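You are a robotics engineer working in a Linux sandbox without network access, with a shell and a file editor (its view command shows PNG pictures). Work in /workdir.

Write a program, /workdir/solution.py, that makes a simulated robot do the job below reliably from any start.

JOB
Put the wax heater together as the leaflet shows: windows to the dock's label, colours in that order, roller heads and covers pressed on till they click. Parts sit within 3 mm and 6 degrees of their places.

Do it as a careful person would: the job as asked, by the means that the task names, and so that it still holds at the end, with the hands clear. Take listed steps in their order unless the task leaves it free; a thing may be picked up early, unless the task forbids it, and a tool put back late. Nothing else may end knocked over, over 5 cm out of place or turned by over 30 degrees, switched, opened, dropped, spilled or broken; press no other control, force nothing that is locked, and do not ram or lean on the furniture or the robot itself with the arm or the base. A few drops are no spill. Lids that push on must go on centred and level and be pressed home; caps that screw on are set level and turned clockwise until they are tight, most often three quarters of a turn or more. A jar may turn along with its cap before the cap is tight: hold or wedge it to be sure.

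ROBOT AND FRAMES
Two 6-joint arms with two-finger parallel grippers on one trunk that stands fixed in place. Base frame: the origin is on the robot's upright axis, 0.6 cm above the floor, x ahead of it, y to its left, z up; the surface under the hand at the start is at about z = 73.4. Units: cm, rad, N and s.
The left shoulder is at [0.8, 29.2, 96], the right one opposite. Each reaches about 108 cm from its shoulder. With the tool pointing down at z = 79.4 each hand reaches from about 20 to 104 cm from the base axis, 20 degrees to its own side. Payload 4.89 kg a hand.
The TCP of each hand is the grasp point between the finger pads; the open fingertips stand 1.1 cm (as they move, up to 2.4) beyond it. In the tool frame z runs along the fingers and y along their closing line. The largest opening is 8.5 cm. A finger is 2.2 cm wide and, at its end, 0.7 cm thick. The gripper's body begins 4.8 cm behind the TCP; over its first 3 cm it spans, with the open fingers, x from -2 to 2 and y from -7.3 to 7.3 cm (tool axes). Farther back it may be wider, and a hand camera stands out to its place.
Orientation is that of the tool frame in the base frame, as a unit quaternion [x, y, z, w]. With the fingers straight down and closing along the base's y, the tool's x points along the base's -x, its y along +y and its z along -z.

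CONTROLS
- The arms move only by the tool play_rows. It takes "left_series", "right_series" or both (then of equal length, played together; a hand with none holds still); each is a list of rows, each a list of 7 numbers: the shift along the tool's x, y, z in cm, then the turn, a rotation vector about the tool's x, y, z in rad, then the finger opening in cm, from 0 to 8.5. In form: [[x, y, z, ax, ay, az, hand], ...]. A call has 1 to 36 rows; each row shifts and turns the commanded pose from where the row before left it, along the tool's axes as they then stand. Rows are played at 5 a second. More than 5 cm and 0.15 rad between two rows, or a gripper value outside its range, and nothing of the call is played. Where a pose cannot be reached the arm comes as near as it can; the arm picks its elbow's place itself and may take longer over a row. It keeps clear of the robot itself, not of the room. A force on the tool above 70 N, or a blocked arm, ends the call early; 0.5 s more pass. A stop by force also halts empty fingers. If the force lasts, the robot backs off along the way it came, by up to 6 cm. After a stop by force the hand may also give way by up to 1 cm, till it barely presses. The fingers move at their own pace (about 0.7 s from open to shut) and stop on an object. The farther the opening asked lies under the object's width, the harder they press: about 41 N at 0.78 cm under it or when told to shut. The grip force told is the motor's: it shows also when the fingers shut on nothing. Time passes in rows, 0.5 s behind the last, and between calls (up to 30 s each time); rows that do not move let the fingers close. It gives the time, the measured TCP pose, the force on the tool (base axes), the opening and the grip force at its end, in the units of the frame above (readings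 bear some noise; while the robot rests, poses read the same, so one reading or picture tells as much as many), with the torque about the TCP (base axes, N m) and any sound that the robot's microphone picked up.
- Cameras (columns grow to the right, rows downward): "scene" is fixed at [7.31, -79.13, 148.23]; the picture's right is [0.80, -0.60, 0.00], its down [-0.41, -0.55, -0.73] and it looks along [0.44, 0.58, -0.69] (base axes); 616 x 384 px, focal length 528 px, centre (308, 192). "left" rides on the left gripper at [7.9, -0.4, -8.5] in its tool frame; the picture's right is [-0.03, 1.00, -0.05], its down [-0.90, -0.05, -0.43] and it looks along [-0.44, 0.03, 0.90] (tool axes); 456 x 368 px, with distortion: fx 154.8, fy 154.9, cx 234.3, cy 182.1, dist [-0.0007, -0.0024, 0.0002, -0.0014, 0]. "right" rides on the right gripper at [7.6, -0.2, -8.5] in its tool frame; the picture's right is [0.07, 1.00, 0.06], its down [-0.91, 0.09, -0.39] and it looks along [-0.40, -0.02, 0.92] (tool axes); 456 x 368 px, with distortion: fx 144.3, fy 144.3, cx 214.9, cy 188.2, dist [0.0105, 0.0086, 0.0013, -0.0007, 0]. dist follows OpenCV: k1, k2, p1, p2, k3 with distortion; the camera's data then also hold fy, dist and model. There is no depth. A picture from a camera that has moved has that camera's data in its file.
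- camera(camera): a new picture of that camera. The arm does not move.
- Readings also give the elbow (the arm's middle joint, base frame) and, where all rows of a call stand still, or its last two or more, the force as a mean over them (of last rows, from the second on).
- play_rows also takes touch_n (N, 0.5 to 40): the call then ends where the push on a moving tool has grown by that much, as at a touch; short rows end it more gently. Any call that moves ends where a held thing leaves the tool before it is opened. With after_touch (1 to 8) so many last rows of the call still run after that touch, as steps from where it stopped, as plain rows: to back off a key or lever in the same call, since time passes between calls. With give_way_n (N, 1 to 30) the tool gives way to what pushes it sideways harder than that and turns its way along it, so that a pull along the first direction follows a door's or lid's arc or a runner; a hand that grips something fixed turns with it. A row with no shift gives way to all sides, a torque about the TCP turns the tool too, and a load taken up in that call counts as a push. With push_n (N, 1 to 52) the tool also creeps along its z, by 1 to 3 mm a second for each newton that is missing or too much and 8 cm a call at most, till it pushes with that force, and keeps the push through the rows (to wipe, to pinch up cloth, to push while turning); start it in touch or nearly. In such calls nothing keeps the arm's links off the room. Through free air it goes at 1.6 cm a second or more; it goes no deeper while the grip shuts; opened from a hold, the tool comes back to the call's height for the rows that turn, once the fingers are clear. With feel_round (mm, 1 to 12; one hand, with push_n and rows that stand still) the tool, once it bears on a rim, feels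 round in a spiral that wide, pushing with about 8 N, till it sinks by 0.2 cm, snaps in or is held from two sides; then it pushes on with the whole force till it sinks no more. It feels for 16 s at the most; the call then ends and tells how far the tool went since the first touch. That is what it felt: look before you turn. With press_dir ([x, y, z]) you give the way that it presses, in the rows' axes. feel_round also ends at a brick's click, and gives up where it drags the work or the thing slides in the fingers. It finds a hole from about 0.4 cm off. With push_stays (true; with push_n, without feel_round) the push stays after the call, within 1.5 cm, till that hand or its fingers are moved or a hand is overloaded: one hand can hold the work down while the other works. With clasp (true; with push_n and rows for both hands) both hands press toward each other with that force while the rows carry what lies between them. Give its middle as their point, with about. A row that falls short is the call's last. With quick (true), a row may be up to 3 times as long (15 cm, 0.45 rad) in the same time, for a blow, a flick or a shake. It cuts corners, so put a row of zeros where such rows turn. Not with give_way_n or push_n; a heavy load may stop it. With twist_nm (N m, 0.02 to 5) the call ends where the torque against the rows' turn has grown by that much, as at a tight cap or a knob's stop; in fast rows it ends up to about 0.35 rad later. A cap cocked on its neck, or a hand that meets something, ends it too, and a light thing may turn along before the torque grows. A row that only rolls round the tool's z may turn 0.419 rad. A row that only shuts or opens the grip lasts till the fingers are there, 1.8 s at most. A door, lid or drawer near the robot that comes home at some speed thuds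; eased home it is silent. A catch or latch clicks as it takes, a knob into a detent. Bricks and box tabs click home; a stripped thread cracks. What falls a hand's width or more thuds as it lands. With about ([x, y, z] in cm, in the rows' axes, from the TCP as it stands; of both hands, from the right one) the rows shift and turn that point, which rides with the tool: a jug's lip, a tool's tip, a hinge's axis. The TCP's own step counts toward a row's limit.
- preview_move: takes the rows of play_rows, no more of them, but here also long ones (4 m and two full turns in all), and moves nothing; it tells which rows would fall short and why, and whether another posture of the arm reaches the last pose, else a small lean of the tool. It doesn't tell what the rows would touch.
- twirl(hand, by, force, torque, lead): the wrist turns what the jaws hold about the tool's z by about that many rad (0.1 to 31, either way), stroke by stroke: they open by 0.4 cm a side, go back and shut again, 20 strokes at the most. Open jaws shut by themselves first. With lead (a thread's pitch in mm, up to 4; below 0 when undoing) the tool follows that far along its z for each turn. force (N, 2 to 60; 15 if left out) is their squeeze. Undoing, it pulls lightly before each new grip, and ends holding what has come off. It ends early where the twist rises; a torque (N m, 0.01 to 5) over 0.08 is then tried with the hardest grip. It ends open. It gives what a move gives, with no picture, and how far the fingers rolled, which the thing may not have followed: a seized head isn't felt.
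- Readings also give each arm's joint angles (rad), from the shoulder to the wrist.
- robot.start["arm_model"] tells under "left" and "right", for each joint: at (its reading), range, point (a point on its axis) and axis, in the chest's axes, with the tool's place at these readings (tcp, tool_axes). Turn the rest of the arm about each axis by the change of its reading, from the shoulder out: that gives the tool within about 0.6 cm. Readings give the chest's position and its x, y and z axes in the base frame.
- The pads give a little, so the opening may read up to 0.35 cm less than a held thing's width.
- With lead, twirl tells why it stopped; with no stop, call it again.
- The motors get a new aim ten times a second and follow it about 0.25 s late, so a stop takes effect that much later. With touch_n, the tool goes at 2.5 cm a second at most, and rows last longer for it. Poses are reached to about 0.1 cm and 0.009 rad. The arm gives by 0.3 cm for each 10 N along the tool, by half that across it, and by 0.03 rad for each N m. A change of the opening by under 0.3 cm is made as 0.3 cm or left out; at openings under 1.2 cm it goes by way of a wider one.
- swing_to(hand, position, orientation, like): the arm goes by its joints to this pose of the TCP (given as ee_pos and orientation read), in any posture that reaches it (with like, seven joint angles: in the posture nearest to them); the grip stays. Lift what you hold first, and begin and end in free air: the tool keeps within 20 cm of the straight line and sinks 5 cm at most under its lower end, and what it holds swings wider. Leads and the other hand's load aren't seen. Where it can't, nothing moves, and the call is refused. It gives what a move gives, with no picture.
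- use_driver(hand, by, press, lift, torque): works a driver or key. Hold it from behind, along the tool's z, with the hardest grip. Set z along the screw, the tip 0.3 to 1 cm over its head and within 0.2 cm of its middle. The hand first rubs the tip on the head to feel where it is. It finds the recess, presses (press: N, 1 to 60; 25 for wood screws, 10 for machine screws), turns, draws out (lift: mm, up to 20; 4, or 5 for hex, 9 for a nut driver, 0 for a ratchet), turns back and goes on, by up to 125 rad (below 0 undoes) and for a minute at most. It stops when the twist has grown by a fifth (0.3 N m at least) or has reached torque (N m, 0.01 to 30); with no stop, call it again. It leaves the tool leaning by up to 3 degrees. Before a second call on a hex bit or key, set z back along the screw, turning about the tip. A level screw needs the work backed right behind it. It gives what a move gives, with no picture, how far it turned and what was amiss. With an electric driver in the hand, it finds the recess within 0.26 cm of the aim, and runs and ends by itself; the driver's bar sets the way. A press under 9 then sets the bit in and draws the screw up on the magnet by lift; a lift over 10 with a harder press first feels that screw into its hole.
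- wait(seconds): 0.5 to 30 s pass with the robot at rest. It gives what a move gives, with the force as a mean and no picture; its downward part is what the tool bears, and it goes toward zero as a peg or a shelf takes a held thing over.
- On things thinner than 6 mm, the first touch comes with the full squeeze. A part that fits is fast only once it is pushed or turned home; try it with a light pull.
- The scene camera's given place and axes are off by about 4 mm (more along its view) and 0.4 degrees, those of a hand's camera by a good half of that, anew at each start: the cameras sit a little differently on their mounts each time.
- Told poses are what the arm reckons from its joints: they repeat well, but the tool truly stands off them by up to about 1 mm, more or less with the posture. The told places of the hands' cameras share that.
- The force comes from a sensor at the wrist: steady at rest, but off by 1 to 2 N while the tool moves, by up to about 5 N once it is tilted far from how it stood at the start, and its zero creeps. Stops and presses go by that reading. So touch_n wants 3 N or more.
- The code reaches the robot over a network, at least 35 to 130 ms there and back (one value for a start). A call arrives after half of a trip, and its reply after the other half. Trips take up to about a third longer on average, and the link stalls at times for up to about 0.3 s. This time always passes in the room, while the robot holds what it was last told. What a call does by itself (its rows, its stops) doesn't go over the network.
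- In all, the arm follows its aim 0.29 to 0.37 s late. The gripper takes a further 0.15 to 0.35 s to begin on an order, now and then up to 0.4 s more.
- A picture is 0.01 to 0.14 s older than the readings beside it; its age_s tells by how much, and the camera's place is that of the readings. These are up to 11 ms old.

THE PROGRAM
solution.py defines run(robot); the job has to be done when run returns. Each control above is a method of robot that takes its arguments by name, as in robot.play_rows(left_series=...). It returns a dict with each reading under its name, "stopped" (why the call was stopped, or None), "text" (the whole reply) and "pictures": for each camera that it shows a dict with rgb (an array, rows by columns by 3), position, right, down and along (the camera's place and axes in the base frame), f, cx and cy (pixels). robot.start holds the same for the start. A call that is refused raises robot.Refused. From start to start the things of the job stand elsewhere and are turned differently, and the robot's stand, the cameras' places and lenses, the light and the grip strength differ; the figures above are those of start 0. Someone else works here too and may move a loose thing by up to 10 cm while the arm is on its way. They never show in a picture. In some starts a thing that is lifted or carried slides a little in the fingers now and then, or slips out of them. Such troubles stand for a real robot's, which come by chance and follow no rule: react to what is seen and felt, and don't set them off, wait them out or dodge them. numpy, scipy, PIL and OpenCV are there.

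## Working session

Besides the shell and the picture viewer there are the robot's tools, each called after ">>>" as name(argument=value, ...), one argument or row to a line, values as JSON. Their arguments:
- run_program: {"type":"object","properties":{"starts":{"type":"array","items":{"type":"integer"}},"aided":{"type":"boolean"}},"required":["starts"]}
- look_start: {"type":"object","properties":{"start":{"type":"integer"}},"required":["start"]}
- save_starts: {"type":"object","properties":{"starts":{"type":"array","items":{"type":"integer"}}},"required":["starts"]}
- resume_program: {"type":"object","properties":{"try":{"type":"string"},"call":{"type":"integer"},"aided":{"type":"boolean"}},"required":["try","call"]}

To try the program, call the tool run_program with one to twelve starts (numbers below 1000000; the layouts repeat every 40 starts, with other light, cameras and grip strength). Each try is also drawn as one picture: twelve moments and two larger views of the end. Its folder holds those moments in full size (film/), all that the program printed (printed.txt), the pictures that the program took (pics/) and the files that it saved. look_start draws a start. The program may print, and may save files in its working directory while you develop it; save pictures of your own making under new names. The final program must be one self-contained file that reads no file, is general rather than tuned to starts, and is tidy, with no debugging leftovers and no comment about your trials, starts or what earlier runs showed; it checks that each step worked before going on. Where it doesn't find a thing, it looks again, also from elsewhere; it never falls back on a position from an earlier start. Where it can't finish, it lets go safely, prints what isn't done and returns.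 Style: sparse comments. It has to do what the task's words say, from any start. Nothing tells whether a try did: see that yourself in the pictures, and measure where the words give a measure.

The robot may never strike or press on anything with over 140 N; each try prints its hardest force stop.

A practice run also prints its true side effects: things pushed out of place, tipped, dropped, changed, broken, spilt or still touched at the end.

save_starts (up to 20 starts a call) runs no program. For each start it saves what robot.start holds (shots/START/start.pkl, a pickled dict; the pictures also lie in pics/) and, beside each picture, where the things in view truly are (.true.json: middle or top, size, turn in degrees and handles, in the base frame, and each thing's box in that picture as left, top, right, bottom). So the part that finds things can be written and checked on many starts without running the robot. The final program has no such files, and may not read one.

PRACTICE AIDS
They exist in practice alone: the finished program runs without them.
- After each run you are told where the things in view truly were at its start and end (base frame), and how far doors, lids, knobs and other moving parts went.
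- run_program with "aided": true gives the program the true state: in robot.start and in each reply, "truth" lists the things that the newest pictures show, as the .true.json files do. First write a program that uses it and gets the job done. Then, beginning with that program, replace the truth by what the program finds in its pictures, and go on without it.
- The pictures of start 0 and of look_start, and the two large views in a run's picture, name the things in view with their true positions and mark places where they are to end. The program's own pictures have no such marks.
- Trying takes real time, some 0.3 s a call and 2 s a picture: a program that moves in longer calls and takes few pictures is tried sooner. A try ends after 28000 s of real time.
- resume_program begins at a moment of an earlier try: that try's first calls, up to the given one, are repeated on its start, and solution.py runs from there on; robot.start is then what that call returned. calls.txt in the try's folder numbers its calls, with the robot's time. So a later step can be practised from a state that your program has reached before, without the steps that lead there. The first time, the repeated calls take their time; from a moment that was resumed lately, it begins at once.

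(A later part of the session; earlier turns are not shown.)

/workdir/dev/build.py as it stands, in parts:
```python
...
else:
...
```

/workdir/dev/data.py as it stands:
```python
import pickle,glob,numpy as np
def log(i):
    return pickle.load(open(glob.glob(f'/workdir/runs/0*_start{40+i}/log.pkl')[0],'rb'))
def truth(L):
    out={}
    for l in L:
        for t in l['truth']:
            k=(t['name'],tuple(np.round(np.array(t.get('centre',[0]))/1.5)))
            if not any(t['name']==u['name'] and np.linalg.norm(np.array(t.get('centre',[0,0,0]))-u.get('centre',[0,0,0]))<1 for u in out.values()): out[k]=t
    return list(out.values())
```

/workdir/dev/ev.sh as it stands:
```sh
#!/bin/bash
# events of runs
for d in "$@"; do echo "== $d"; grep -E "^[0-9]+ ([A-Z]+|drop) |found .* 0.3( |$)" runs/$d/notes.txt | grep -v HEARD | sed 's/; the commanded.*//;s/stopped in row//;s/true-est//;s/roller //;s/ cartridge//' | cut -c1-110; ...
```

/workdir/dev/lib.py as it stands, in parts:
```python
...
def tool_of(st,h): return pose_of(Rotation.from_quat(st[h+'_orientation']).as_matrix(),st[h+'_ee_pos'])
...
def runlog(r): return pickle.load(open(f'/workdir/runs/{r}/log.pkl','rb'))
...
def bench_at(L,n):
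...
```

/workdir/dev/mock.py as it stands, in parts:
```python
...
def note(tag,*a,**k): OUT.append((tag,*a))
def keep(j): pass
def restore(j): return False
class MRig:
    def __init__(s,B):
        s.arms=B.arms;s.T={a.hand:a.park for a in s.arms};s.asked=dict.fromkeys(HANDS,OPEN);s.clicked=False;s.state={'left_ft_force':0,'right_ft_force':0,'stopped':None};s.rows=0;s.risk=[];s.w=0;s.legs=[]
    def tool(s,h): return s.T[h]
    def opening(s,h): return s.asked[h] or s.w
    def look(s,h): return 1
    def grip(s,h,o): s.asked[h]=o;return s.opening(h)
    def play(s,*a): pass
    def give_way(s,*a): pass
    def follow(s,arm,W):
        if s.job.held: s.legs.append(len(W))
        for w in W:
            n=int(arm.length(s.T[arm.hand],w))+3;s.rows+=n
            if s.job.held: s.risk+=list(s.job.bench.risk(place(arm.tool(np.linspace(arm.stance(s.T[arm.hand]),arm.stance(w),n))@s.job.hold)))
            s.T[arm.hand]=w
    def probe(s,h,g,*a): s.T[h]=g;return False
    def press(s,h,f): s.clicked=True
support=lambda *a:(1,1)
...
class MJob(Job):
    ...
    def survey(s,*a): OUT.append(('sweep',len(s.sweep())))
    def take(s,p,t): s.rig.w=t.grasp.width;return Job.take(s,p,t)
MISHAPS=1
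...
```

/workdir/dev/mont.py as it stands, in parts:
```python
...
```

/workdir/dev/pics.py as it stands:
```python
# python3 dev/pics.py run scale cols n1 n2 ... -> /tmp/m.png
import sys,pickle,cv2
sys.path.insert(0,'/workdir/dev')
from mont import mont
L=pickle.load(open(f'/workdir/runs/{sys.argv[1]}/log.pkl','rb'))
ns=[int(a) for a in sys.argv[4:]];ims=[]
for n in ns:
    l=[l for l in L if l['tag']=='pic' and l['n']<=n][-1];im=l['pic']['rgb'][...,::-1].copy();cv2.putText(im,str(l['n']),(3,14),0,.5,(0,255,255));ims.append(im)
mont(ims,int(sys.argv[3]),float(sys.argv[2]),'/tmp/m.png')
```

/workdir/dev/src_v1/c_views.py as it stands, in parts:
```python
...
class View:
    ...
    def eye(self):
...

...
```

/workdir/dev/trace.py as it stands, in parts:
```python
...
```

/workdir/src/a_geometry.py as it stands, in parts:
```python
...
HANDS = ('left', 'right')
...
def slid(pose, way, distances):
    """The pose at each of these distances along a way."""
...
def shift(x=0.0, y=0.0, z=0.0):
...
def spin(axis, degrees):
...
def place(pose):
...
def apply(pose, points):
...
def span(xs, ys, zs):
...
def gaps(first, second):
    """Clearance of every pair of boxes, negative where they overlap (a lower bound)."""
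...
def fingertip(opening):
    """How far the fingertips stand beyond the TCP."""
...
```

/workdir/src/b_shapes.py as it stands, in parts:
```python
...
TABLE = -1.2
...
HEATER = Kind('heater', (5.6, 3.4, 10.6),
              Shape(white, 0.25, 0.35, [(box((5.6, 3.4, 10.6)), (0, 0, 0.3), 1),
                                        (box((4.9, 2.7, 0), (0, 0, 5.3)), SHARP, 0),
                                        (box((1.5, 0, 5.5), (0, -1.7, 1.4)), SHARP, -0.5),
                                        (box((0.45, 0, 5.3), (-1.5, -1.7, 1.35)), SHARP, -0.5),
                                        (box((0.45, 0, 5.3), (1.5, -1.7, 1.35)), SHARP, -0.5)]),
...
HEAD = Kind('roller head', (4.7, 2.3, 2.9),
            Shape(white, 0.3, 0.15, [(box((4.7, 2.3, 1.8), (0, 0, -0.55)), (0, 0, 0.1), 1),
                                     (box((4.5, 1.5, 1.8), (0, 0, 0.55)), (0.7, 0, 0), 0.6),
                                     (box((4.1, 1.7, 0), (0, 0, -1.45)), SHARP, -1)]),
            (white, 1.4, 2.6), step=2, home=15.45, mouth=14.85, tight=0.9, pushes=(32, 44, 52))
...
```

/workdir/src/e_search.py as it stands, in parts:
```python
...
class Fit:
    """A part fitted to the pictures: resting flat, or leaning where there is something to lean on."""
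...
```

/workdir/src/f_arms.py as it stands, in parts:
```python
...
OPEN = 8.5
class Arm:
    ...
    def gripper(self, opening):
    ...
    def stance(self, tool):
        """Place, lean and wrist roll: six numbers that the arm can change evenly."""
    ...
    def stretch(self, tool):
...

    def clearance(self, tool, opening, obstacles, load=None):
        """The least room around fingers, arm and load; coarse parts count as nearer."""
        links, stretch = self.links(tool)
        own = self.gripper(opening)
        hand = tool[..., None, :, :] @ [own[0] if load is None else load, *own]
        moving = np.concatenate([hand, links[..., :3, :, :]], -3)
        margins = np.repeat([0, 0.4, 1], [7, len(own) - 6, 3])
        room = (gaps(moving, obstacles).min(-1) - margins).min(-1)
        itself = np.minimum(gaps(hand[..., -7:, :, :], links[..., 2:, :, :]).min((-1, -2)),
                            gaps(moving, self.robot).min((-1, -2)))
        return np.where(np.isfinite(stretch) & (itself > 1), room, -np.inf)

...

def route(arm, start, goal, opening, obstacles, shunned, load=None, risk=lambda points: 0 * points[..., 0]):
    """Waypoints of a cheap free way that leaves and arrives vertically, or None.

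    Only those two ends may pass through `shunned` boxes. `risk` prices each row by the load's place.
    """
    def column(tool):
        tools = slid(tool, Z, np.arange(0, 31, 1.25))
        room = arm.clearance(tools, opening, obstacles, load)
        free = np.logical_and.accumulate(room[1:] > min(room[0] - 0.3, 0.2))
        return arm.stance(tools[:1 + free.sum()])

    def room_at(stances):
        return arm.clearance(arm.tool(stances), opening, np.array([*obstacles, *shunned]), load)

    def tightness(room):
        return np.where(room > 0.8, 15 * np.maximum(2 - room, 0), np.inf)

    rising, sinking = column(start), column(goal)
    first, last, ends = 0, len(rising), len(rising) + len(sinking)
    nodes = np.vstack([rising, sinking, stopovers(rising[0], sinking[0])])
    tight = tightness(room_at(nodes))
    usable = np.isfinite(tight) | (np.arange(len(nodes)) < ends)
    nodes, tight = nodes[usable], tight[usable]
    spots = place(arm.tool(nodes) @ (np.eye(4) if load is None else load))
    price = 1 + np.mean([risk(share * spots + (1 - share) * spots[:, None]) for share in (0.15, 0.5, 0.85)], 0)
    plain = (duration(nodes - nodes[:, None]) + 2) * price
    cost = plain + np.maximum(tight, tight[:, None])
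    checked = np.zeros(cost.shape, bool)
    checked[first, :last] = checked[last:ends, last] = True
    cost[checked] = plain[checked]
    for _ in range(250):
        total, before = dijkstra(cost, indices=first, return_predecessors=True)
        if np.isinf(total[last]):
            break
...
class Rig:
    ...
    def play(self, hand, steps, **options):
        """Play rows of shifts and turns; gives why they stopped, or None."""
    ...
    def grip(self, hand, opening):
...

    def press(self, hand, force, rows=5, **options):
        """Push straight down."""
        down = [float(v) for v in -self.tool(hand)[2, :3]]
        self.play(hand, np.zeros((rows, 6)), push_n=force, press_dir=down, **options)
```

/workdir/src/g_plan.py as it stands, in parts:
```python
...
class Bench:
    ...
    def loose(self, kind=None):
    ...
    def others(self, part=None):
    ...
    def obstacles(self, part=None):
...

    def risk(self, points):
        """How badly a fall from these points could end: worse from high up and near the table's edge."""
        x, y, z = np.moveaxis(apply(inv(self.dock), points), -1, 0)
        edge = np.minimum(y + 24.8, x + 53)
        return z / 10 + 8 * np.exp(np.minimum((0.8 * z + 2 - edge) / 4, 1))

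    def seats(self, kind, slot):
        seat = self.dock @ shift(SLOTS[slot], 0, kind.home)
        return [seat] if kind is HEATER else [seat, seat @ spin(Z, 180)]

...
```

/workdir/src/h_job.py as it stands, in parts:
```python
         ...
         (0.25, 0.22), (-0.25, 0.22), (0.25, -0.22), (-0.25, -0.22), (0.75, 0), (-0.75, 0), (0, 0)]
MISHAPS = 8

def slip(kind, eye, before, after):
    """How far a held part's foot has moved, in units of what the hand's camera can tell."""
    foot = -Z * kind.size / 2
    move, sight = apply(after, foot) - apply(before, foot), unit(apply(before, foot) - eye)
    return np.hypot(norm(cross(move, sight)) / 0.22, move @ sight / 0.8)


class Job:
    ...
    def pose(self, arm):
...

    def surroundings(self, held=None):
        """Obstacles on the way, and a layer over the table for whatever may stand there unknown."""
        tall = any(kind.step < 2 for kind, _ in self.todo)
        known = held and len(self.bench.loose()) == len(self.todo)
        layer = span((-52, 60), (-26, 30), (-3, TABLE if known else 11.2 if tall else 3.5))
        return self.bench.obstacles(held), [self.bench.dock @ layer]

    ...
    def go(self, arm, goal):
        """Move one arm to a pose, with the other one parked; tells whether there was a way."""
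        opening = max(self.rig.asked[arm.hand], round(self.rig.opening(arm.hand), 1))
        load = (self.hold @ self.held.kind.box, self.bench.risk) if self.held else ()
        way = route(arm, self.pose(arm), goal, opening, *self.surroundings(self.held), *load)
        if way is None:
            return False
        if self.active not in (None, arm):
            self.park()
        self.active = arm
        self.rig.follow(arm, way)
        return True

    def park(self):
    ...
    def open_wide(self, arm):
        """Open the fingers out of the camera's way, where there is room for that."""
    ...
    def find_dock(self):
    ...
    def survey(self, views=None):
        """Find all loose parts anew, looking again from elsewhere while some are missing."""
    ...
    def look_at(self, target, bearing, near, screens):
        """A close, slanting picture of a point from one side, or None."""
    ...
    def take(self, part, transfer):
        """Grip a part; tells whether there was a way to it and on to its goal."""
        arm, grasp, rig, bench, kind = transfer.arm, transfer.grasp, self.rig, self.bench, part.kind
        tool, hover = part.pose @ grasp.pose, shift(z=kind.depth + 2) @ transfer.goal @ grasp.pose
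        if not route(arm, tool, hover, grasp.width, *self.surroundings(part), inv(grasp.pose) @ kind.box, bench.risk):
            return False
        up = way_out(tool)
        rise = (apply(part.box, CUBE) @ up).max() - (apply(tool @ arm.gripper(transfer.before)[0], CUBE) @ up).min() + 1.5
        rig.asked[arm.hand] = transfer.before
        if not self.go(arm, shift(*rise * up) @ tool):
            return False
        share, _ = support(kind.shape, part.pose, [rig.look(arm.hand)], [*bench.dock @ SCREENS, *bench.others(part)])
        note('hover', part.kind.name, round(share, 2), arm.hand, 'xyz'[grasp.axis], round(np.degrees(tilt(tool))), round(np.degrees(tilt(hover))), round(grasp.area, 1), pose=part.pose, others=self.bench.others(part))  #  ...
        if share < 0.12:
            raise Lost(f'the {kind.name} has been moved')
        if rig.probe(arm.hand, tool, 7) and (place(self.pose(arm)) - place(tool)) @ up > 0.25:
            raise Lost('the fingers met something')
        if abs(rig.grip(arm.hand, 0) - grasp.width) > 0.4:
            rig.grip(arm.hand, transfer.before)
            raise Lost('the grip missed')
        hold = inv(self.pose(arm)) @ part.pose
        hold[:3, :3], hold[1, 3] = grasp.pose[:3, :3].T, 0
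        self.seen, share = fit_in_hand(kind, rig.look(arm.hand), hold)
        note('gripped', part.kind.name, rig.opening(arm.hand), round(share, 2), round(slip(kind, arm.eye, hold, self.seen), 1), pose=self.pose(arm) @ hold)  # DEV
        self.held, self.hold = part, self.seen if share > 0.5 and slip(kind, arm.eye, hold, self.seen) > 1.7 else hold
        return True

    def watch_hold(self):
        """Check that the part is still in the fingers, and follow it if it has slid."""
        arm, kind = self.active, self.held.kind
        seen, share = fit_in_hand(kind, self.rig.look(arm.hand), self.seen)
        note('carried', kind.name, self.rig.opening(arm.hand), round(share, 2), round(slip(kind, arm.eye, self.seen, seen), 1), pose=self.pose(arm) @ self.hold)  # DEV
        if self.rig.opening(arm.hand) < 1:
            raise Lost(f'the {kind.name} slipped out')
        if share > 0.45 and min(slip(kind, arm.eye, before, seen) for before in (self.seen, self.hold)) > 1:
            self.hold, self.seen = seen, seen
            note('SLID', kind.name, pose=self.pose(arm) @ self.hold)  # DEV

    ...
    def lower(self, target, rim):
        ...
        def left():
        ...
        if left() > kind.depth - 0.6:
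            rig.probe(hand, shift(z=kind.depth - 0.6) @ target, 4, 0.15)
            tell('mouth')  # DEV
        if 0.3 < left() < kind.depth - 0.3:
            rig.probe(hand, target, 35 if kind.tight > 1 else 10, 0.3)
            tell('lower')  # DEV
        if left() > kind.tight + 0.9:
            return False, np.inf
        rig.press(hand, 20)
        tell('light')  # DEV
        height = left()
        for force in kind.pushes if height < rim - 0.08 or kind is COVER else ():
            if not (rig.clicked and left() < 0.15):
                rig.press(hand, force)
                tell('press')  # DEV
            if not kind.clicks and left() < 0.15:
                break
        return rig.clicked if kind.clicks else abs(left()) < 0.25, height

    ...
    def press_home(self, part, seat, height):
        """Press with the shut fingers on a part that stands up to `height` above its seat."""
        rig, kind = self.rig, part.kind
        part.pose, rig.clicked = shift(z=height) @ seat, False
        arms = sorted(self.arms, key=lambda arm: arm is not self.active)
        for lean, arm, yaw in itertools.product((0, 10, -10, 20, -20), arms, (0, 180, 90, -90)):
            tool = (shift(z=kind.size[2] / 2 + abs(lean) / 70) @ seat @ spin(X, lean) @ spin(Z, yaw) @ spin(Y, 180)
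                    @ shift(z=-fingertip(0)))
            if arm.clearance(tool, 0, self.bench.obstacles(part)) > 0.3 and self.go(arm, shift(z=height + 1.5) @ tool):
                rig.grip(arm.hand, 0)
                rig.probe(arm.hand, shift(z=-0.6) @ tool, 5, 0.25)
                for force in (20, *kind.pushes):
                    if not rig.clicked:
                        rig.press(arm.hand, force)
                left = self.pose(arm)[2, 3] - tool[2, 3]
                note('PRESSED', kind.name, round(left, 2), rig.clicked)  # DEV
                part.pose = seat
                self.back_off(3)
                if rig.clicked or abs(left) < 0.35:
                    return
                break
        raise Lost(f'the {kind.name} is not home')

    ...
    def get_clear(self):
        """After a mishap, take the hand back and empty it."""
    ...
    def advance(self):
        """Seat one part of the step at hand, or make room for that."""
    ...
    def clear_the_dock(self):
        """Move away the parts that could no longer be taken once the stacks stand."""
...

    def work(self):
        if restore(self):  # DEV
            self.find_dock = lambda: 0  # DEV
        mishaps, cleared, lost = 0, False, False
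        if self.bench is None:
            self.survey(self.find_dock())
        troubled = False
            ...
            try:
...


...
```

```bash
cd /workdir && sed -i 's/found .\* 0.3( |\$)/found [a-z ]+[0-9.]+ 0.3( |$)/' dev/ev.sh; grep -v "found \(cover\|roller\|[yg]\)" runs/016_start15/notes.txt | sed -n '/^241 TR/,$p' | grep -v "^[0-9]*   \|state" | cut -c1-120; python3 dev/trace.py 016_start15 167 176; python3 dev/pics.py 016_start15 0.7 4 178 180 184 186 188 197 199 201
```

```text
241 TROUBLE the heater is not where it was seen
268 survey 10 12
268 found heater 0.74 0.55 | true-est [-0.03 -0.08 -0.08] yaw -3.3 tilt 99/99
268 found pink cartridge 0.72 0.4 | true-est [-0.06 -0.04  0.02] yaw -0.1 tilt 0/0
276 inspect heater 4 0.81 0.91 | true-est [ 0.03 -0.06 -0.11] yaw -1.0 tilt 99/99
284 inspect heater 8 0.82 0.49 | true-est [ 0.05 -0.06 -0.09] yaw -0.2 tilt 99/100
284 MOVE heater 0.25
286 hover heater 0.64 right y 10 0 7.5 | true-est [ 0.05 -0.06 -0.09] yaw -0.2 tilt 99/100
289 gripped heater 3.41 0.78 0.4 | true-est [ 0.04  0.05 -0.09] yaw -0.8 tilt 99/100
291 carried heater 3.41 0.84 0.1 | true-est [ 0.02  0.06 -0.07] yaw -15.6 tilt 90/90
295 released heater | true-est [0.13 0.1  0.02] yaw 53.4 tilt 90/90
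305 inspect heater 4 0.73 0.57 | true-est [0.01 0.01 0.02] yaw 53.7 tilt 90/90
313 inspect heater 8 0.75 0.5 | true-est [-0.01  0.01  0.02] yaw 53.6 tilt 90/90
315 hover heater 0.77 left y 60 30 3.7 | true-est [-0.01  0.01  0.02] yaw 53.6 tilt 90/90
318 gripped heater 3.41 0.7 0.4 | true-est [0.   0.01 0.02] yaw -6.4 tilt 90/90
321 carried heater 3.41 0.66 0.3 | true-est [ 0.02 -0.08 -0.02] yaw -0.0 tilt 0/0
330 released heater | true-est [ 0.08 -0.05 -0.03] yaw 0.5 tilt 0/0
340 inspect green cartridge 4 0.56 8.43 | true-est [-0.06  0.01  0.02] yaw 1.2 tilt 0/0
344 hover green cartridge 0.48 left y 0 0 4.0 | true-est [-0.06  0.01  0.02] yaw 1.2 tilt 0/0
347 gripped green cartridge 2.28 0.71 0.3 | true-est [-0.05 -0.05  0.02] yaw -0.6 tilt 0/0
349 carried green cartridge 2.28 0.7 0.2 | true-est [-0.01 -0.08 -0.03] yaw 0.3 tilt 0/0
358 released green cartridge | true-est [ 0.08 -0.15 -0.03] yaw 0.5 tilt 0/0
368 inspect pink cartridge 4 0.66 8.22 | true-est [-0.04 -0.01  0.02] yaw -0.4 tilt 0/0
370 hover pink cartridge 0.62 right y 0 0 4.0 | true-est [-0.04 -0.01  0.02] yaw -0.4 tilt 0/0
373 gripped pink cartridge 2.28 0.75 0.5 | true-est [ 0.02 -0.01  0.02] yaw -0.4 tilt 0/0
374 HEARD ['heard: thud']
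374 TROUBLE stopped in row 12 (right hand): the held thing left the tool; the commanded pose is now the measured one
401 survey 8 12
401 found pink cartridge 0.69 0.4 | true-est [-0.04 -0.06 -0.03] yaw 43.8 tilt 90/90
411 inspect yellow cartridge 4 0.65 8.73 | true-est [ 0.03 -0.07  0.02] yaw -0.4 tilt 0/0
414 hover yellow cartridge 0.64 right y 0 0 4.0 | true-est [ 0.03 -0.07  0.02] yaw -0.4 tilt 0/0
417 gripped yellow cartridge 2.33 0.76 0.3 | true-est [ 0.   -0.01  0.02] yaw -0.6 tilt 0/0
419 carried yellow cartridge 2.33 0.77 0.5 | true-est [ 0.02 -0.08  0.03] yaw -0.2 tilt 0/0
428 released yellow cartridge | true-est [ 0.16  0.08 -0.03] yaw -0.5 tilt 0/0
436 inspect pink cartridge 4 0.77 4.03 | true-est [-0.   -0.03 -0.03] yaw 47.9 tilt 90/90
438 hover pink cartridge 0.7 right y 52 38 2.4 | true-est [-0.   -0.03 -0.03] yaw 47.9 tilt 90/90
441 gripped pink cartridge 2.28 0.77 0.3 | true-est [ 0.02 -0.04 -0.03] yaw 72.9 tilt 90/90
442 TROUBLE stopped in row 5 (right hand): the held thing left the tool; the commanded pose is now the measured one
168 r 26 {} p [ 7.54  0.07 16.19] z [0.004, -0.005, -1.0] y [-0.001, 1.0, -0.005] F [-0.03  0.51  0.4 ] M [-0.09 -0.03  0.02] 4.8 332.3 
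169 r 1 {} p [ 7.54  0.07 16.18] z [0.004, -0.005, -1.0] y [-0.001, 1.0, -0.005] F [-0.21  0.73  0.4 ] M [-0.13 -0.05  0.02] 0.0 334.0 
170 r 11 {'touch_n': 5} p [ 7.57  0.02 13.66] z [-0.002, -0.001, -1.0] y [-0.001, 1.0, -0.001] F [-0.05  0.41  0.7 ] M [-0.08 -0.02  0.01] 0.0 336.9 
171 r 5 {'push_n': 20, 'press_dir': array([-0.,  0.,  1.])} p [ 7.54  0.05 13.05] z [-0.001, 0.002, -1.0] y [-0.001, 1.0, 0.002] F [-1.29 -1.34 18.  ] M [-0.21 -0.25  0.08] 0.0 338.6 
172 r 5 {'push_n': 25, 'press_dir': array([-0., -0.,  1.])} p [ 7.54  0.06 13.05] z [-0.001, 0.002, -1.0] y [-0.001, 1.0, 0.002] F [ 2.26 -5.04 23.6 ] M [-0.27 -0.1   0.03] 0.0 340.3 
173 r 4 {} p [ 7.57 -0.01 15.  ] z [-0.002, -0.001, -1.0] y [-0.002, 1.0, -0.001] F [-0.23  0.53 -1.3 ] M [-0.09 -0.04  0.01] 0.0 341.8 
174 r 4 {} p [ 7.56  0.05 16.04] z [0.005, 0.007, -1.0] y [-0.001, 1.0, 0.007] F [-0.33  0.55 -1.2 ] M [-0.11 -0.07  0.02] 0.0 343.3 
175 r 8 {} p [ 7.55  0.03 16.03] z [0.003, 0.008, -1.0] y [-0.001, 1.0, 0.008] F [-0.06  0.31 -1.3 ] M [-0.07 -0.02  0.01] 0.0 345.6 
176 r 4 {} p [ 7.57 -0.03 19.06] z [0.003, 0.008, -1.0] y [-0.001, 1.0, 0.008] F [-0.43  0.56 -1.5 ] M [-0.1  -0.07  0.  ] 0.0 347.1 
```

View /workdir/runs/016_start15/film.png

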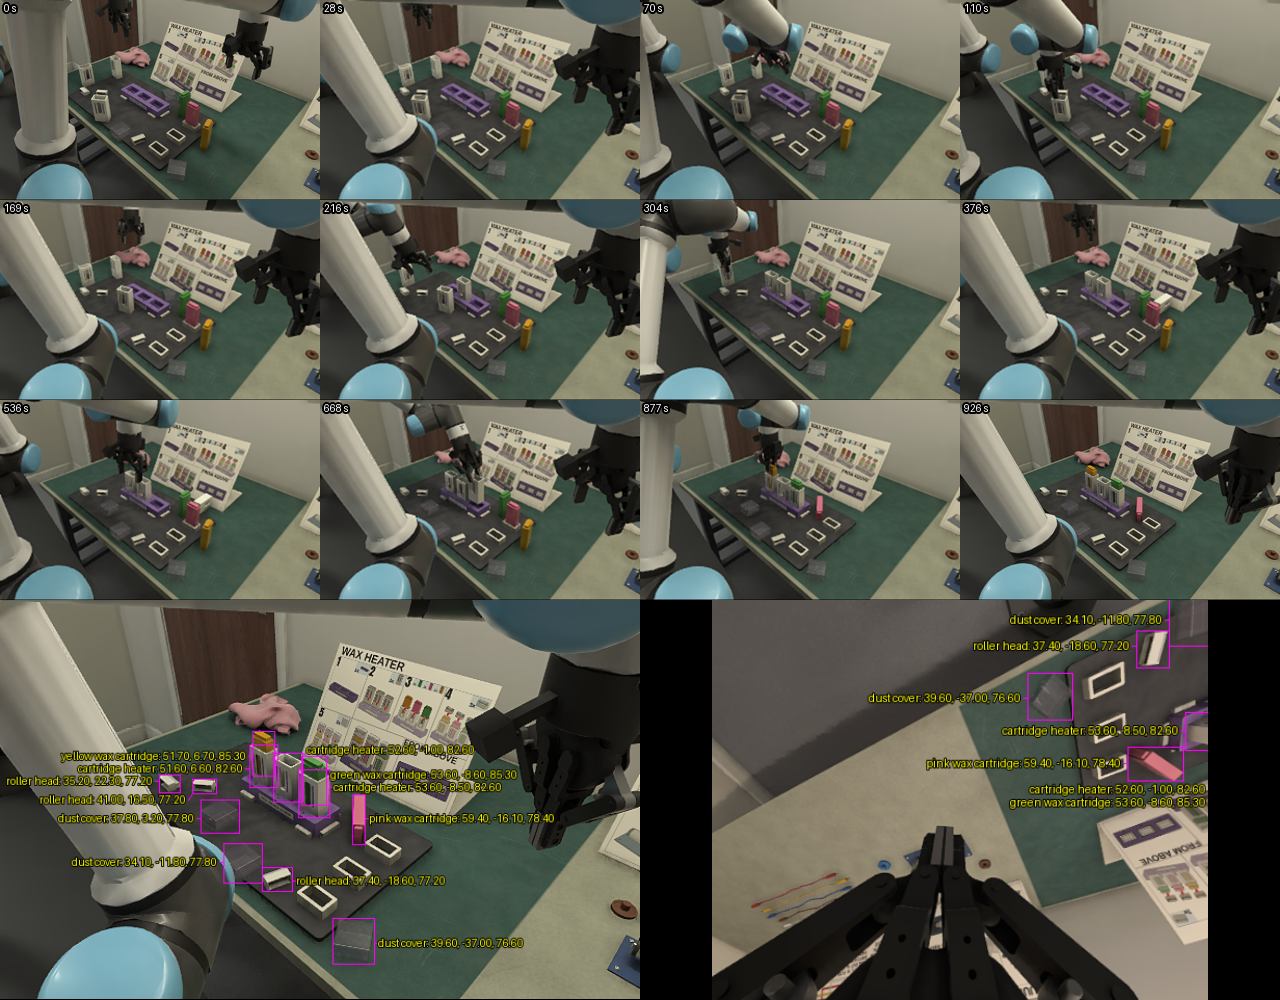

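```bash
cd /workdir && grep -B10 "PRESSED" runs/016_start{2,3}/notes.txt -h | cut -c1-130; grep -B6 -A9 "PECK" runs/016_start2/notes.txt | cut -c1-130; grep -B3 -m1 "299 MOVE" runs/016_start18/notes.txt | cut -c1-120; cat > /tmp/t.py <<'E'
import sys;sys.path.insert(0,'dev')
from lib import *
L=runlog('016_start18');B=bench_at(L,299)
for n in (296,298,300):
  l=[l for l in L if l['tag']=='rows' and l['n']<=n][-1];h=[k for k in l['args'] if 'series' in k][0][:-7];a=B.arms[HANDS.index(h)];T=tool_of(l['state'],h)
  Ts=slid(T,Z,np.arange(0,20,2.5));print(h,a.stance(T),a.clearance(Ts,8.5,B.obstacles()),a.stretch(Ts))
for a in B.arms: print(a.clearance(a.park,8.5,B.obstacles()),gaps(a.park@a.gripper(8.5),B.obstacles()).min(0).argmin(),len(B.fixed),place(inv(B.dock)@a.park))
E
python3 /tmp/t.py
```

```text
158 inspect green cartridge 4 0.46 6.01 | true-est [-0.08 -0.03  0.09] yaw 0.7 tilt 0/0
160 hover green cartridge 0.39 right y 0 0 4.0 | true-est [-0.08 -0.03  0.09] yaw 0.7 tilt 0/0
163 gripped green cartridge 2.32 0.7 0.3 | true-est [-0.07 -0.03  0.09] yaw 0.7 tilt 0/0
165 carried green cartridge 2.29 0.69 0.6 | true-est [ 0.02 -0.02 -0.29] yaw -0.2 tilt 0/0
166   over [ 0.03  0.06 10.07] [0.0, -0.9, -1.2] False 
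167   mouth [0.04 0.05 8.04] [0.1, -0.7, 0.9] False stopped in row 17
168   light [0.03 0.06 7.88] [-1.4, -0.4, 17.0] False 
169   press [0.03 0.07 5.55] [-1.0, -0.4, 17.0] False 
170   press [0.05 0.07 2.62] [-0.7, -0.3, 17.3] False 
174 released green cartridge | true-est [ 0.03 -0.04  2.64] yaw -0.1 tilt 0/0
180 PRESSED green cartridge -0.1 False
--
242 inspect yellow cartridge 4 0.69 9.02 | true-est [0.04 0.07 0.09] yaw 0.0 tilt 0/0
244 hover yellow cartridge 0.57 right y 0 0 4.0 | true-est [0.04 0.07 0.09] yaw 0.0 tilt 0/0
247 gripped yellow cartridge 2.26 0.83 0.4 | true-est [ 0.03 -0.06  0.09] yaw 0.1 tilt 0/0
249 carried yellow cartridge 2.26 0.77 0.4 | true-est [-0.02  0.07 -0.32] yaw -0.3 tilt 0/0
250   over [ 0.03 -0.07 10.05] [-0.6, -0.5, -2.5] False 
251   mouth [-0.03 -0.01  8.02] [-0.5, -0.6, -0.9] False stopped in row 17
252   light [-0.04  0.02  7.18] [-1.2, -0.7, 10.4] False 
253   press [-0.03  0.01  4.2 ] [-0.6, -1.1, 10.7] False 
254   press [-0.05 -0.03  1.21] [-1.1, -1.1, 10.6] False 
258 released yellow cartridge | true-est [-0.    0.06  0.94] yaw -0.2 tilt 0/0
264 PRESSED yellow cartridge -0.08 False
504 hover cover 0.46 left x 45 45 4.6 | true-est [-0.01  0.   -0.01] yaw -0.3 tilt 90/90
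507 gripped cover 5.6 0.75 0.4 | true-est [-0.    0.   -0.01] yaw -0.2 tilt 90/90
509 carried cover 5.6 0.68 0.7 | true-est [ 0.18 -0.    0.06] yaw -0.4 tilt 3/0
510   over [ 0.02 -0.02  6.99] [-1.5, -1.0, -2.0] False 
511   mouth [0.05 0.07 4.44] [-1.2, -1.2, -1.0] False 
512   lower [0.04 0.04 3.93] [-0.9, -0.7, 0.1] False stopped in row 6 
512 PECK cover inf
514   over [-0.01 -0.02  4.96] [-0.8, -1.8, -1.0] False 
515   mouth [-0.01 -0.03  4.4 ] [-1.3, -1.2, -1.1] False 
516   lower [ 0.01 -0.04  0.19] [-2.1, -0.9, 4.1] False 
517   light [-0.   -0.09  0.06] [-2.3, 0.2, 20.9] False 
518   press [ 0.   -0.06  0.04] [-4.2, 0.7, 31.2] False 
519   press [ 0.03  0.01 -0.15] [0.5, 0.8, 40.5] True 
523 released cover | true-est [ 0.09 -0.03  0.04] yaw -0.1 tilt 0/0
523 state 1
532 inspect cover 4 0.47 3.47 | true-est [-0.03  0.08 -0.01] yaw -0.9 tilt 90/90
295 state 3
299 inspect cover 2 0.64 1.15 | true-est [ 0.03 -0.06 -0.02] yaw -0.4 tilt 90/90
299 inspect cover 2 0.64 1.15 | true-est [ 0.03 -0.06 -0.02] yaw -0.4 tilt 90/90
299 MOVE cover 0.25
right [ 84.09 -15.1   86.52  -0.11   0.05   2.73] [2.9  3.08 3.12 3.12 3.12 3.12 3.17 -inf] [75.24 75.8  76.43 77.14 77.92 78.78 79.7    inf]
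right [88.87 -9.64 88.    0.09 -0.24  1.78] [-inf -inf -inf -inf -inf -inf -inf -inf] [inf inf inf inf inf inf inf inf]
right [88.86 -9.65 88.01  0.09 -0.24  1.78] [-inf -inf -inf -inf -inf -inf -inf -inf] [inf inf inf inf inf inf inf inf]
21.445984994687272 18 21 [-63.74   8.28  36.18]
31.658091690981866 32 21 [ 33.34 -55.22  36.18]
```

```bash
cd /workdir && python3 - <<'E'
p='/workdir/src/f_arms.py';s=open(p).read()
a=s.index("def route(");b=s.index("    def tightness(")
s=s[:a]+'''def route(arm, start, goal, opening, obstacles, risk, load=None):
    """Waypoints of a cheap free way that leaves and enters tight places vertically, or None.

    `risk` prices each row by where the lowest point of hand and load is.
    """
    def column(tool):
        tools = slid(tool, Z, np.arange(0, 31, 1.25))
        room = arm.clearance(tools, opening, obstacles, load)
        free = np.logical_and.accumulate(room[1:] > min(room[0] - 0.3, 0.2))
        return arm.stance(tools[:1 + free.sum()])

    def room_at(stances):
        return arm.clearance(arm.tool(stances), opening, obstacles, load)

'''+s[b:]
s=s.replace('''    rising, sinking = column(start), column(goal)
''','''    # The measured start may lie just outside the arm's limits.
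    nudges = np.random.default_rng(0).normal(size=(60, 6)) * np.linspace(0, (1, 1, 0.3, 0.04, 0.04, 0.04), 60)
    starts = arm.stance(start) + nudges
    rising, sinking = column(arm.tool(starts[np.isfinite(room_at(starts)).argmax()])), column(goal)
''')
s=s.replace('''    spots = place(arm.tool(nodes) @ (np.eye(4) if load is None else load))
    price = 1 + np.mean([risk(share * spots + (1 - share) * spots[:, None]) for share in (0.15, 0.5, 0.85)], 0)
''','''    hands = arm.hand_boxes(arm.tool(nodes), opening, load)
    spots = np.c_[hands[:, 0, :2, 3], (hands[..., 2, 3] - abs(hands[..., 2, :3]).sum(2)).min(1)]
    price = 1 + sum(weight * risk(share * spots + (1 - share) * spots[:, None])
                    for share, weight in ((0, 0.15), (0.33, 0.35), (0.67, 0.35), (1, 0.15)))
''')
s=s.replace('''    def clearance(self''','''    def hand_boxes(self, tool, opening, load):
        own = self.gripper(opening)
        return tool[..., None, :, :] @ [own[0] if load is None else load, *own]

    def clearance(self''')
s=s.replace('''        own = self.gripper(opening)
        hand = tool[..., None, :, :] @ [own[0] if load is None else load, *own]
        moving =''','''        hand = self.hand_boxes(tool, opening, load)
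        moving =''').replace("[7, len(own) - 6, 3]","[7, hand.shape[-3] - 7, 3]")
s=s.replace('''    def press(self, hand, force, rows=5, **options):
        """Push straight down."""
        down = [float(v) for v in -self.tool(hand)[2, :3]]
        self.play(hand, np.zeros((rows, 6)), push_n=force, press_dir=down, **options)
''','''    def press(self, hand, force, floor):
        """Push straight down for as long as the tool keeps sinking toward the height `floor`."""
        while True:
            before = self.tool(hand)
            self.play(hand, np.zeros((5, 6)), push_n=force, press_dir=[float(v) for v in -before[2, :3]])
            if not floor + 0.2 < self.tool(hand)[2, 3] < before[2, 3] - 0.4:
                return
''')
open(p,'w').write(s)

p='/workdir/src/g_plan.py';s=open(p).read()
a=s.index("    def risk(self");b=s.index("    def seats(")
s=s[:a]+s[b:]
open(p,'w').write(s)

p='/workdir/src/h_job.py';s=open(p).read()
a=s.index("    def surroundings(");b=s.index("        if way is None:\n            return False")
s=s[:a]+'''    def layer(self):
        """The height up to which things that have been moved unseen may stand."""
        return 11.2 if any(kind.step < 2 for kind, _ in self.todo) else 3.5

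    def roomy(self, arm, tools):
        layer = self.bench.dock @ span((-52, 60), (-26, 30), (TABLE, self.layer()))
        return arm.clearance(tools, OPEN, [*self.bench.obstacles(), layer])

    def way(self, arm, start, goal, opening, part=None, hold=None):
        """An empty hand keeps high; a part is carried low and away from the table's edge."""
        def risk(points):
            x, y, z = np.moveaxis(apply(inv(self.bench.dock), points), -1, 0)
            low = 10 * np.clip(self.layer() + 1.5 - z, 0, 1)
            if part is None:
                return low
            edge = np.exp(np.minimum(0.2 * z + 1 - np.minimum(y + 24.8, x + 53) / 4, 1))
            return z / 10 + 8 * edge + low * (len(self.bench.loose()) < len(self.todo))

        return route(arm, start, goal, opening, self.bench.obstacles(part), risk, part and hold @ part.kind.box)

    def go(self, arm, goal):
        """Move one arm to a pose, with the other one parked; tells whether there was a way."""
        opening = max(self.rig.asked[arm.hand], round(self.rig.opening(arm.hand), 1))
        way = self.way(arm, self.pose(arm), goal, opening, self.held, self.hold)
'''+s[b:]
s=s.replace("if not route(arm, tool, hover, grasp.width, *self.surroundings(part), inv(grasp.pose) @ kind.box, bench.risk):","if not self.way(arm, tool, hover, grasp.width, part, inv(grasp.pose)):")
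s=s.replace("move @ sight / 0.8)","move @ sight / (0.8 if kind is HEAD else 0.35))")
s=s.replace('''        if share > 0.45 and min(slip(kind, arm.eye, before, seen) for before in (self.seen, self.hold)) > 1:
            self.hold, self.seen = seen, seen
''','''        if share > 0.45 and min(slip(kind, arm.eye, before, seen) for before in (self.seen, self.hold)) > 1:
            self.hold, self.seen = seen if kind is HEAD else seen @ inv(self.seen) @ self.hold, seen
''')
s=s.replace("rig.press(hand, 20)","rig.press(hand, 20, target[2, 3])").replace("rig.press(hand, force)","rig.press(hand, force, target[2, 3])").replace("rig.press(arm.hand, force)","rig.press(arm.hand, force, tool[2, 3])")
s=s.replace("        return rig.clicked if kind.clicks else abs(left()) < 0.25, height","        return rig.clicked if kind.clicks else abs(left()) < (0.9 if kind is HEATER else 0.25), height")
s=s.replace('''        """Press with the shut fingers on a part''','''        """Press with the fingertips on a part''')
s=s.replace('''        for lean, arm, yaw in itertools.product((0, 10, -10, 20, -20), arms, (0, 180, 90, -90)):
            tool = (shift(z=kind.size[2] / 2 + abs(lean) / 70) @ seat @ spin(X, lean) @ spin(Z, yaw) @ spin(Y, 180)
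                    @ shift(z=-fingertip(0)))
            if arm.clearance(tool, 0, self.bench.obstacles(part)) > 0.3 and self.go(arm, shift(z=height + 1.5) @ tool):
                rig.grip(arm.hand, 0)
''','''        opening, yaws = (4.6, (90, -90)) if kind is HEATER else (0, (0, 180, 90, -90))
        for lean, arm, yaw in itertools.product((0, 10, -10, 20, -20), arms, yaws):
            tool = (shift(z=kind.size[2] / 2 + abs(lean) / 70) @ seat @ spin(X, lean) @ spin(Z, yaw) @ spin(Y, 180)
                    @ shift(z=-fingertip(opening)))
            if arm.clearance(tool, opening, self.bench.obstacles(part)) > 0.1 and self.go(arm, shift(z=height + 2) @ tool):
                rig.grip(arm.hand, opening)
''')
a=s.index("    def work(self):")
s=s[:a]+'''    def check_windows(self):
        """Look at the seated heaters from the label's side, and take back any that faces away."""
        bench = self.bench
        view = self.look_at(apply(bench.dock, 7 * Z), np.degrees(np.arctan2(-bench.dock[1, 1], -bench.dock[0, 1])), 22, [])
        for part in bench.parts if view else ():
            if part.kind is HEATER and part.slot is not None:
                turned = part.pose @ spin(Z, 180)
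                right, wrong = (Fit(HEATER, pose, bench.dock, [view], bench.others(part)) for pose in (part.pose, turned))
                note('window', round(right.share, 2), round(right.evidence, 1), round(wrong.share, 2), round(wrong.evidence, 1))  # DEV
                if wrong.share > HEATER.sure and wrong.evidence > 1.1 * right.evidence:
                    self.todo.insert(0, (HEATER, part.slot))
                    part.pose, part.slot = turned, None

    def work(self):
        restore(self)  # DEV
        if self.bench is None:
            self.survey(self.find_dock())
        mishaps, cleared, troubled, lost = 0, False, False, False
        for _ in range(70):
            if not self.todo or mishaps > MISHAPS:
                return
            try:
                if troubled:
                    self.get_clear()
                if lost:
                    self.survey()
                troubled, lost, before = False, False, list(self.todo)
                keep(self)  # DEV
                if not cleared and before[0][0] is HEATER:
                    self.clear_the_dock()
                    cleared = True
                self.advance()
                if before[0][0] is HEATER and self.todo[0][0] is not HEATER:
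                    self.check_windows()
                if len(self.todo) < len(before):
                    mishaps = 0
            except Trouble as trouble:
                note('TROUBLE', trouble)  # DEV
                mishaps, lost, troubled = mishaps + 1, troubled or isinstance(trouble, Lost), True

    def leave(self):
        if self.held:
            self.get_clear()
        if self.active:
            self.open_wide(self.active)
        self.park()


def run(robot):
    job = Job(robot)
    for stage in (job.work, job.leave):
        try:
            stage()
        except Trouble as trouble:
            print('Stopped:', trouble)
    if job.todo:
        print('Not done:', ', '.join(f'{kind.name} {slot + 1}' for kind, slot in job.todo))
'''
s=s.replace("MISHAPS = 8","MISHAPS = 7")
open(p,'w').write(s)
p='/workdir/dev/mock.py';s=open(p).read()
s=s.replace("def press(s,h,f)","def press(s,h,f,z)").replace("    def take(s,p,t)","    def check_windows(s): pass\n    def take(s,p,t)")
open(p,'w').write(s)
E
time timeout 570 python3 dev/mock.py 0 1 2 5 10 16 18 21 32 35 | sed 's/left 0 //;s/roller //g'
```

```text
multiprocessing.pool.RemoteTraceback: 
"""
Traceback (most recent call last):
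  File "/workdir/dev/mock.py", line 41, in one
    try: J.work()
         ~~~~~~^^
  File "/workdir/src/h_job.py", line 432, in work
    self.advance()
    ~~~~~~~~~~~~^^
  File "/workdir/src/h_job.py", line 387, in advance
    if not self.carry(part, self.bench.to_seat(part, slot), self.seat):
           ~~~~~~~~~~^^^^^^^^^^^^^^^^^^^^^^^^^^^^^^^^^^^^^^^^^^^^^^^^^
  File "/workdir/src/h_job.py", line 321, in carry
    put(transfer.goal, transfer.after)
    ~~~^^^^^^^^^^^^^^^^^^^^^^^^^^^^^^^
  File "/workdir/src/h_job.py", line 275, in seat
    self.bring(goal, kind.depth + 2)
    ~~~~~~~~~~^^^^^^^^^^^^^^^^^^^^^^
  File "/workdir/src/h_job.py", line 221, in bring
    if not self.go(self.active, shift(z=height) @ goal @ inv(self.hold)):
           ~~~~~~~^^^^^^^^^^^^^^^^^^^^^^^^^^^^^^^^^^^^^^^^^^^^^^^^^^^^^^
  File "/workdir/src/h_job.py", line 61, in go
    self.rig.follow(arm, way)
    ~~~~~~~~~~~~~~~^^^^^^^^^^
  File "/workdir/dev/mock.py", line 21, in follow
    if s.job.held: s.risk+=list(s.job.bench.risk(place(arm.tool(np.linspace(arm.stance(s.T[arm.hand]),arm.stance(w),n))@s.job.hold)))
                                ^^^^^^^^^^^^^^^^
AttributeError: 'Bench' object has no attribute 'risk'
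"""

The above exception was the direct cause of the following exception:

Traceback (most recent call last):
  File "/workdir/dev/mock.py", line 47, in <module>
    print('\n'.join(pmap(one,[int(a) for a in sys.argv[1:]] or range(40))))
                    ~~~~^^^^^^^^^^^^^^^^^^^^^^^^^^^^^^^^^^^^^^^^^^^^^^^^^
  File "<string>", line 34, in pmap
AttributeError: 'Bench' object has no attribute 'risk'

real	0m17.693s
user	0m27.830s
sys	0m1.422s
```

```bash
cd /workdir && python3 - <<'E'
p='/workdir/dev/mock.py';s=open(p).read()
s=s.replace("s.job.bench.risk(","hazard(s.job.bench,").replace("class MRig:","""def hazard(B,p):
    x,y,z=apply(inv(B.dock),p).T;return z/10+8*np.exp(np.minimum((.8*z+2-np.minimum(y+24.8,x+53))/4,1))
class MRig:""")
open(p,'w').write(s)
E
time timeout 570 python3 dev/mock.py 0 1 2 5 10 16 18 21 32 35 | sed 's/left 0 //;s/roller //g'; python3 dev/build.py drop=0.45
```

```text
0: rows 1497 risk 2.7x304 legs 3.7 routes 103/0 4s cpu 10s 
1: rows 1948 risk 2.4x421 legs 3.9 routes 127/0 5s cpu 21s MOVE head early MOVE head 0.25 MOVE head 0.25
2: rows 2110 risk 2.0x447 legs 3.6 routes 143/0 6s cpu 27s MOVE cover 0.25 MOVE yellow cartridge -0.1 MOVE pink cartridge 0.25 MOVE head 0.25
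5: rows 1673 risk 1.9x337 legs 3.7 routes 110/0 4s cpu 12s MOVE head early
10: rows 1475 risk 2.7x320 legs 3.8 routes 108/0 4s cpu 12s MOVE cover 0.25
16: rows 1981 risk 2.1x415 legs 3.8 routes 129/0 4s cpu 19s MOVE head early MOVE cover early MOVE cover early
18: rows 1701 risk 2.1x371 legs 3.6 routes 114/0 4s cpu 22s MOVE cover early MOVE green cartridge 0.25
21: rows 1622 risk 2.3x397 legs 4.0 routes 108/0 4s cpu 14s MOVE yellow cartridge 0.25
32: rows 2138 risk 2.5x448 legs 3.8 routes 140/0 5s cpu 23s MOVE head early MOVE cover early MOVE green cartridge 0.25 MOVE head 0.25 MOVE cover 0.25
35: rows 2037 risk 2.3x426 legs 3.4 routes 133/0 5s cpu 20s MOVE cover early MOVE yellow cartridge 0.25 MOVE head 0.25 MOVE head 0.25
1815 lines
real	1m33.209s
user	2m58.146s
sys	0m3.141s
```

```bash
cd /workdir && du -sh runs/016_start3/* | sort -h | tail -4; du -sh runs; df -h /workdir | tail -1
```

```text
1.6M	runs/016_start3/film.png
3.1M	runs/016_start3/film
51M	runs/016_start3/pics
108M	runs/016_start3/log.pkl
2.6G	runs
/dev/vda        252G  4.4G   77G   6% /
```

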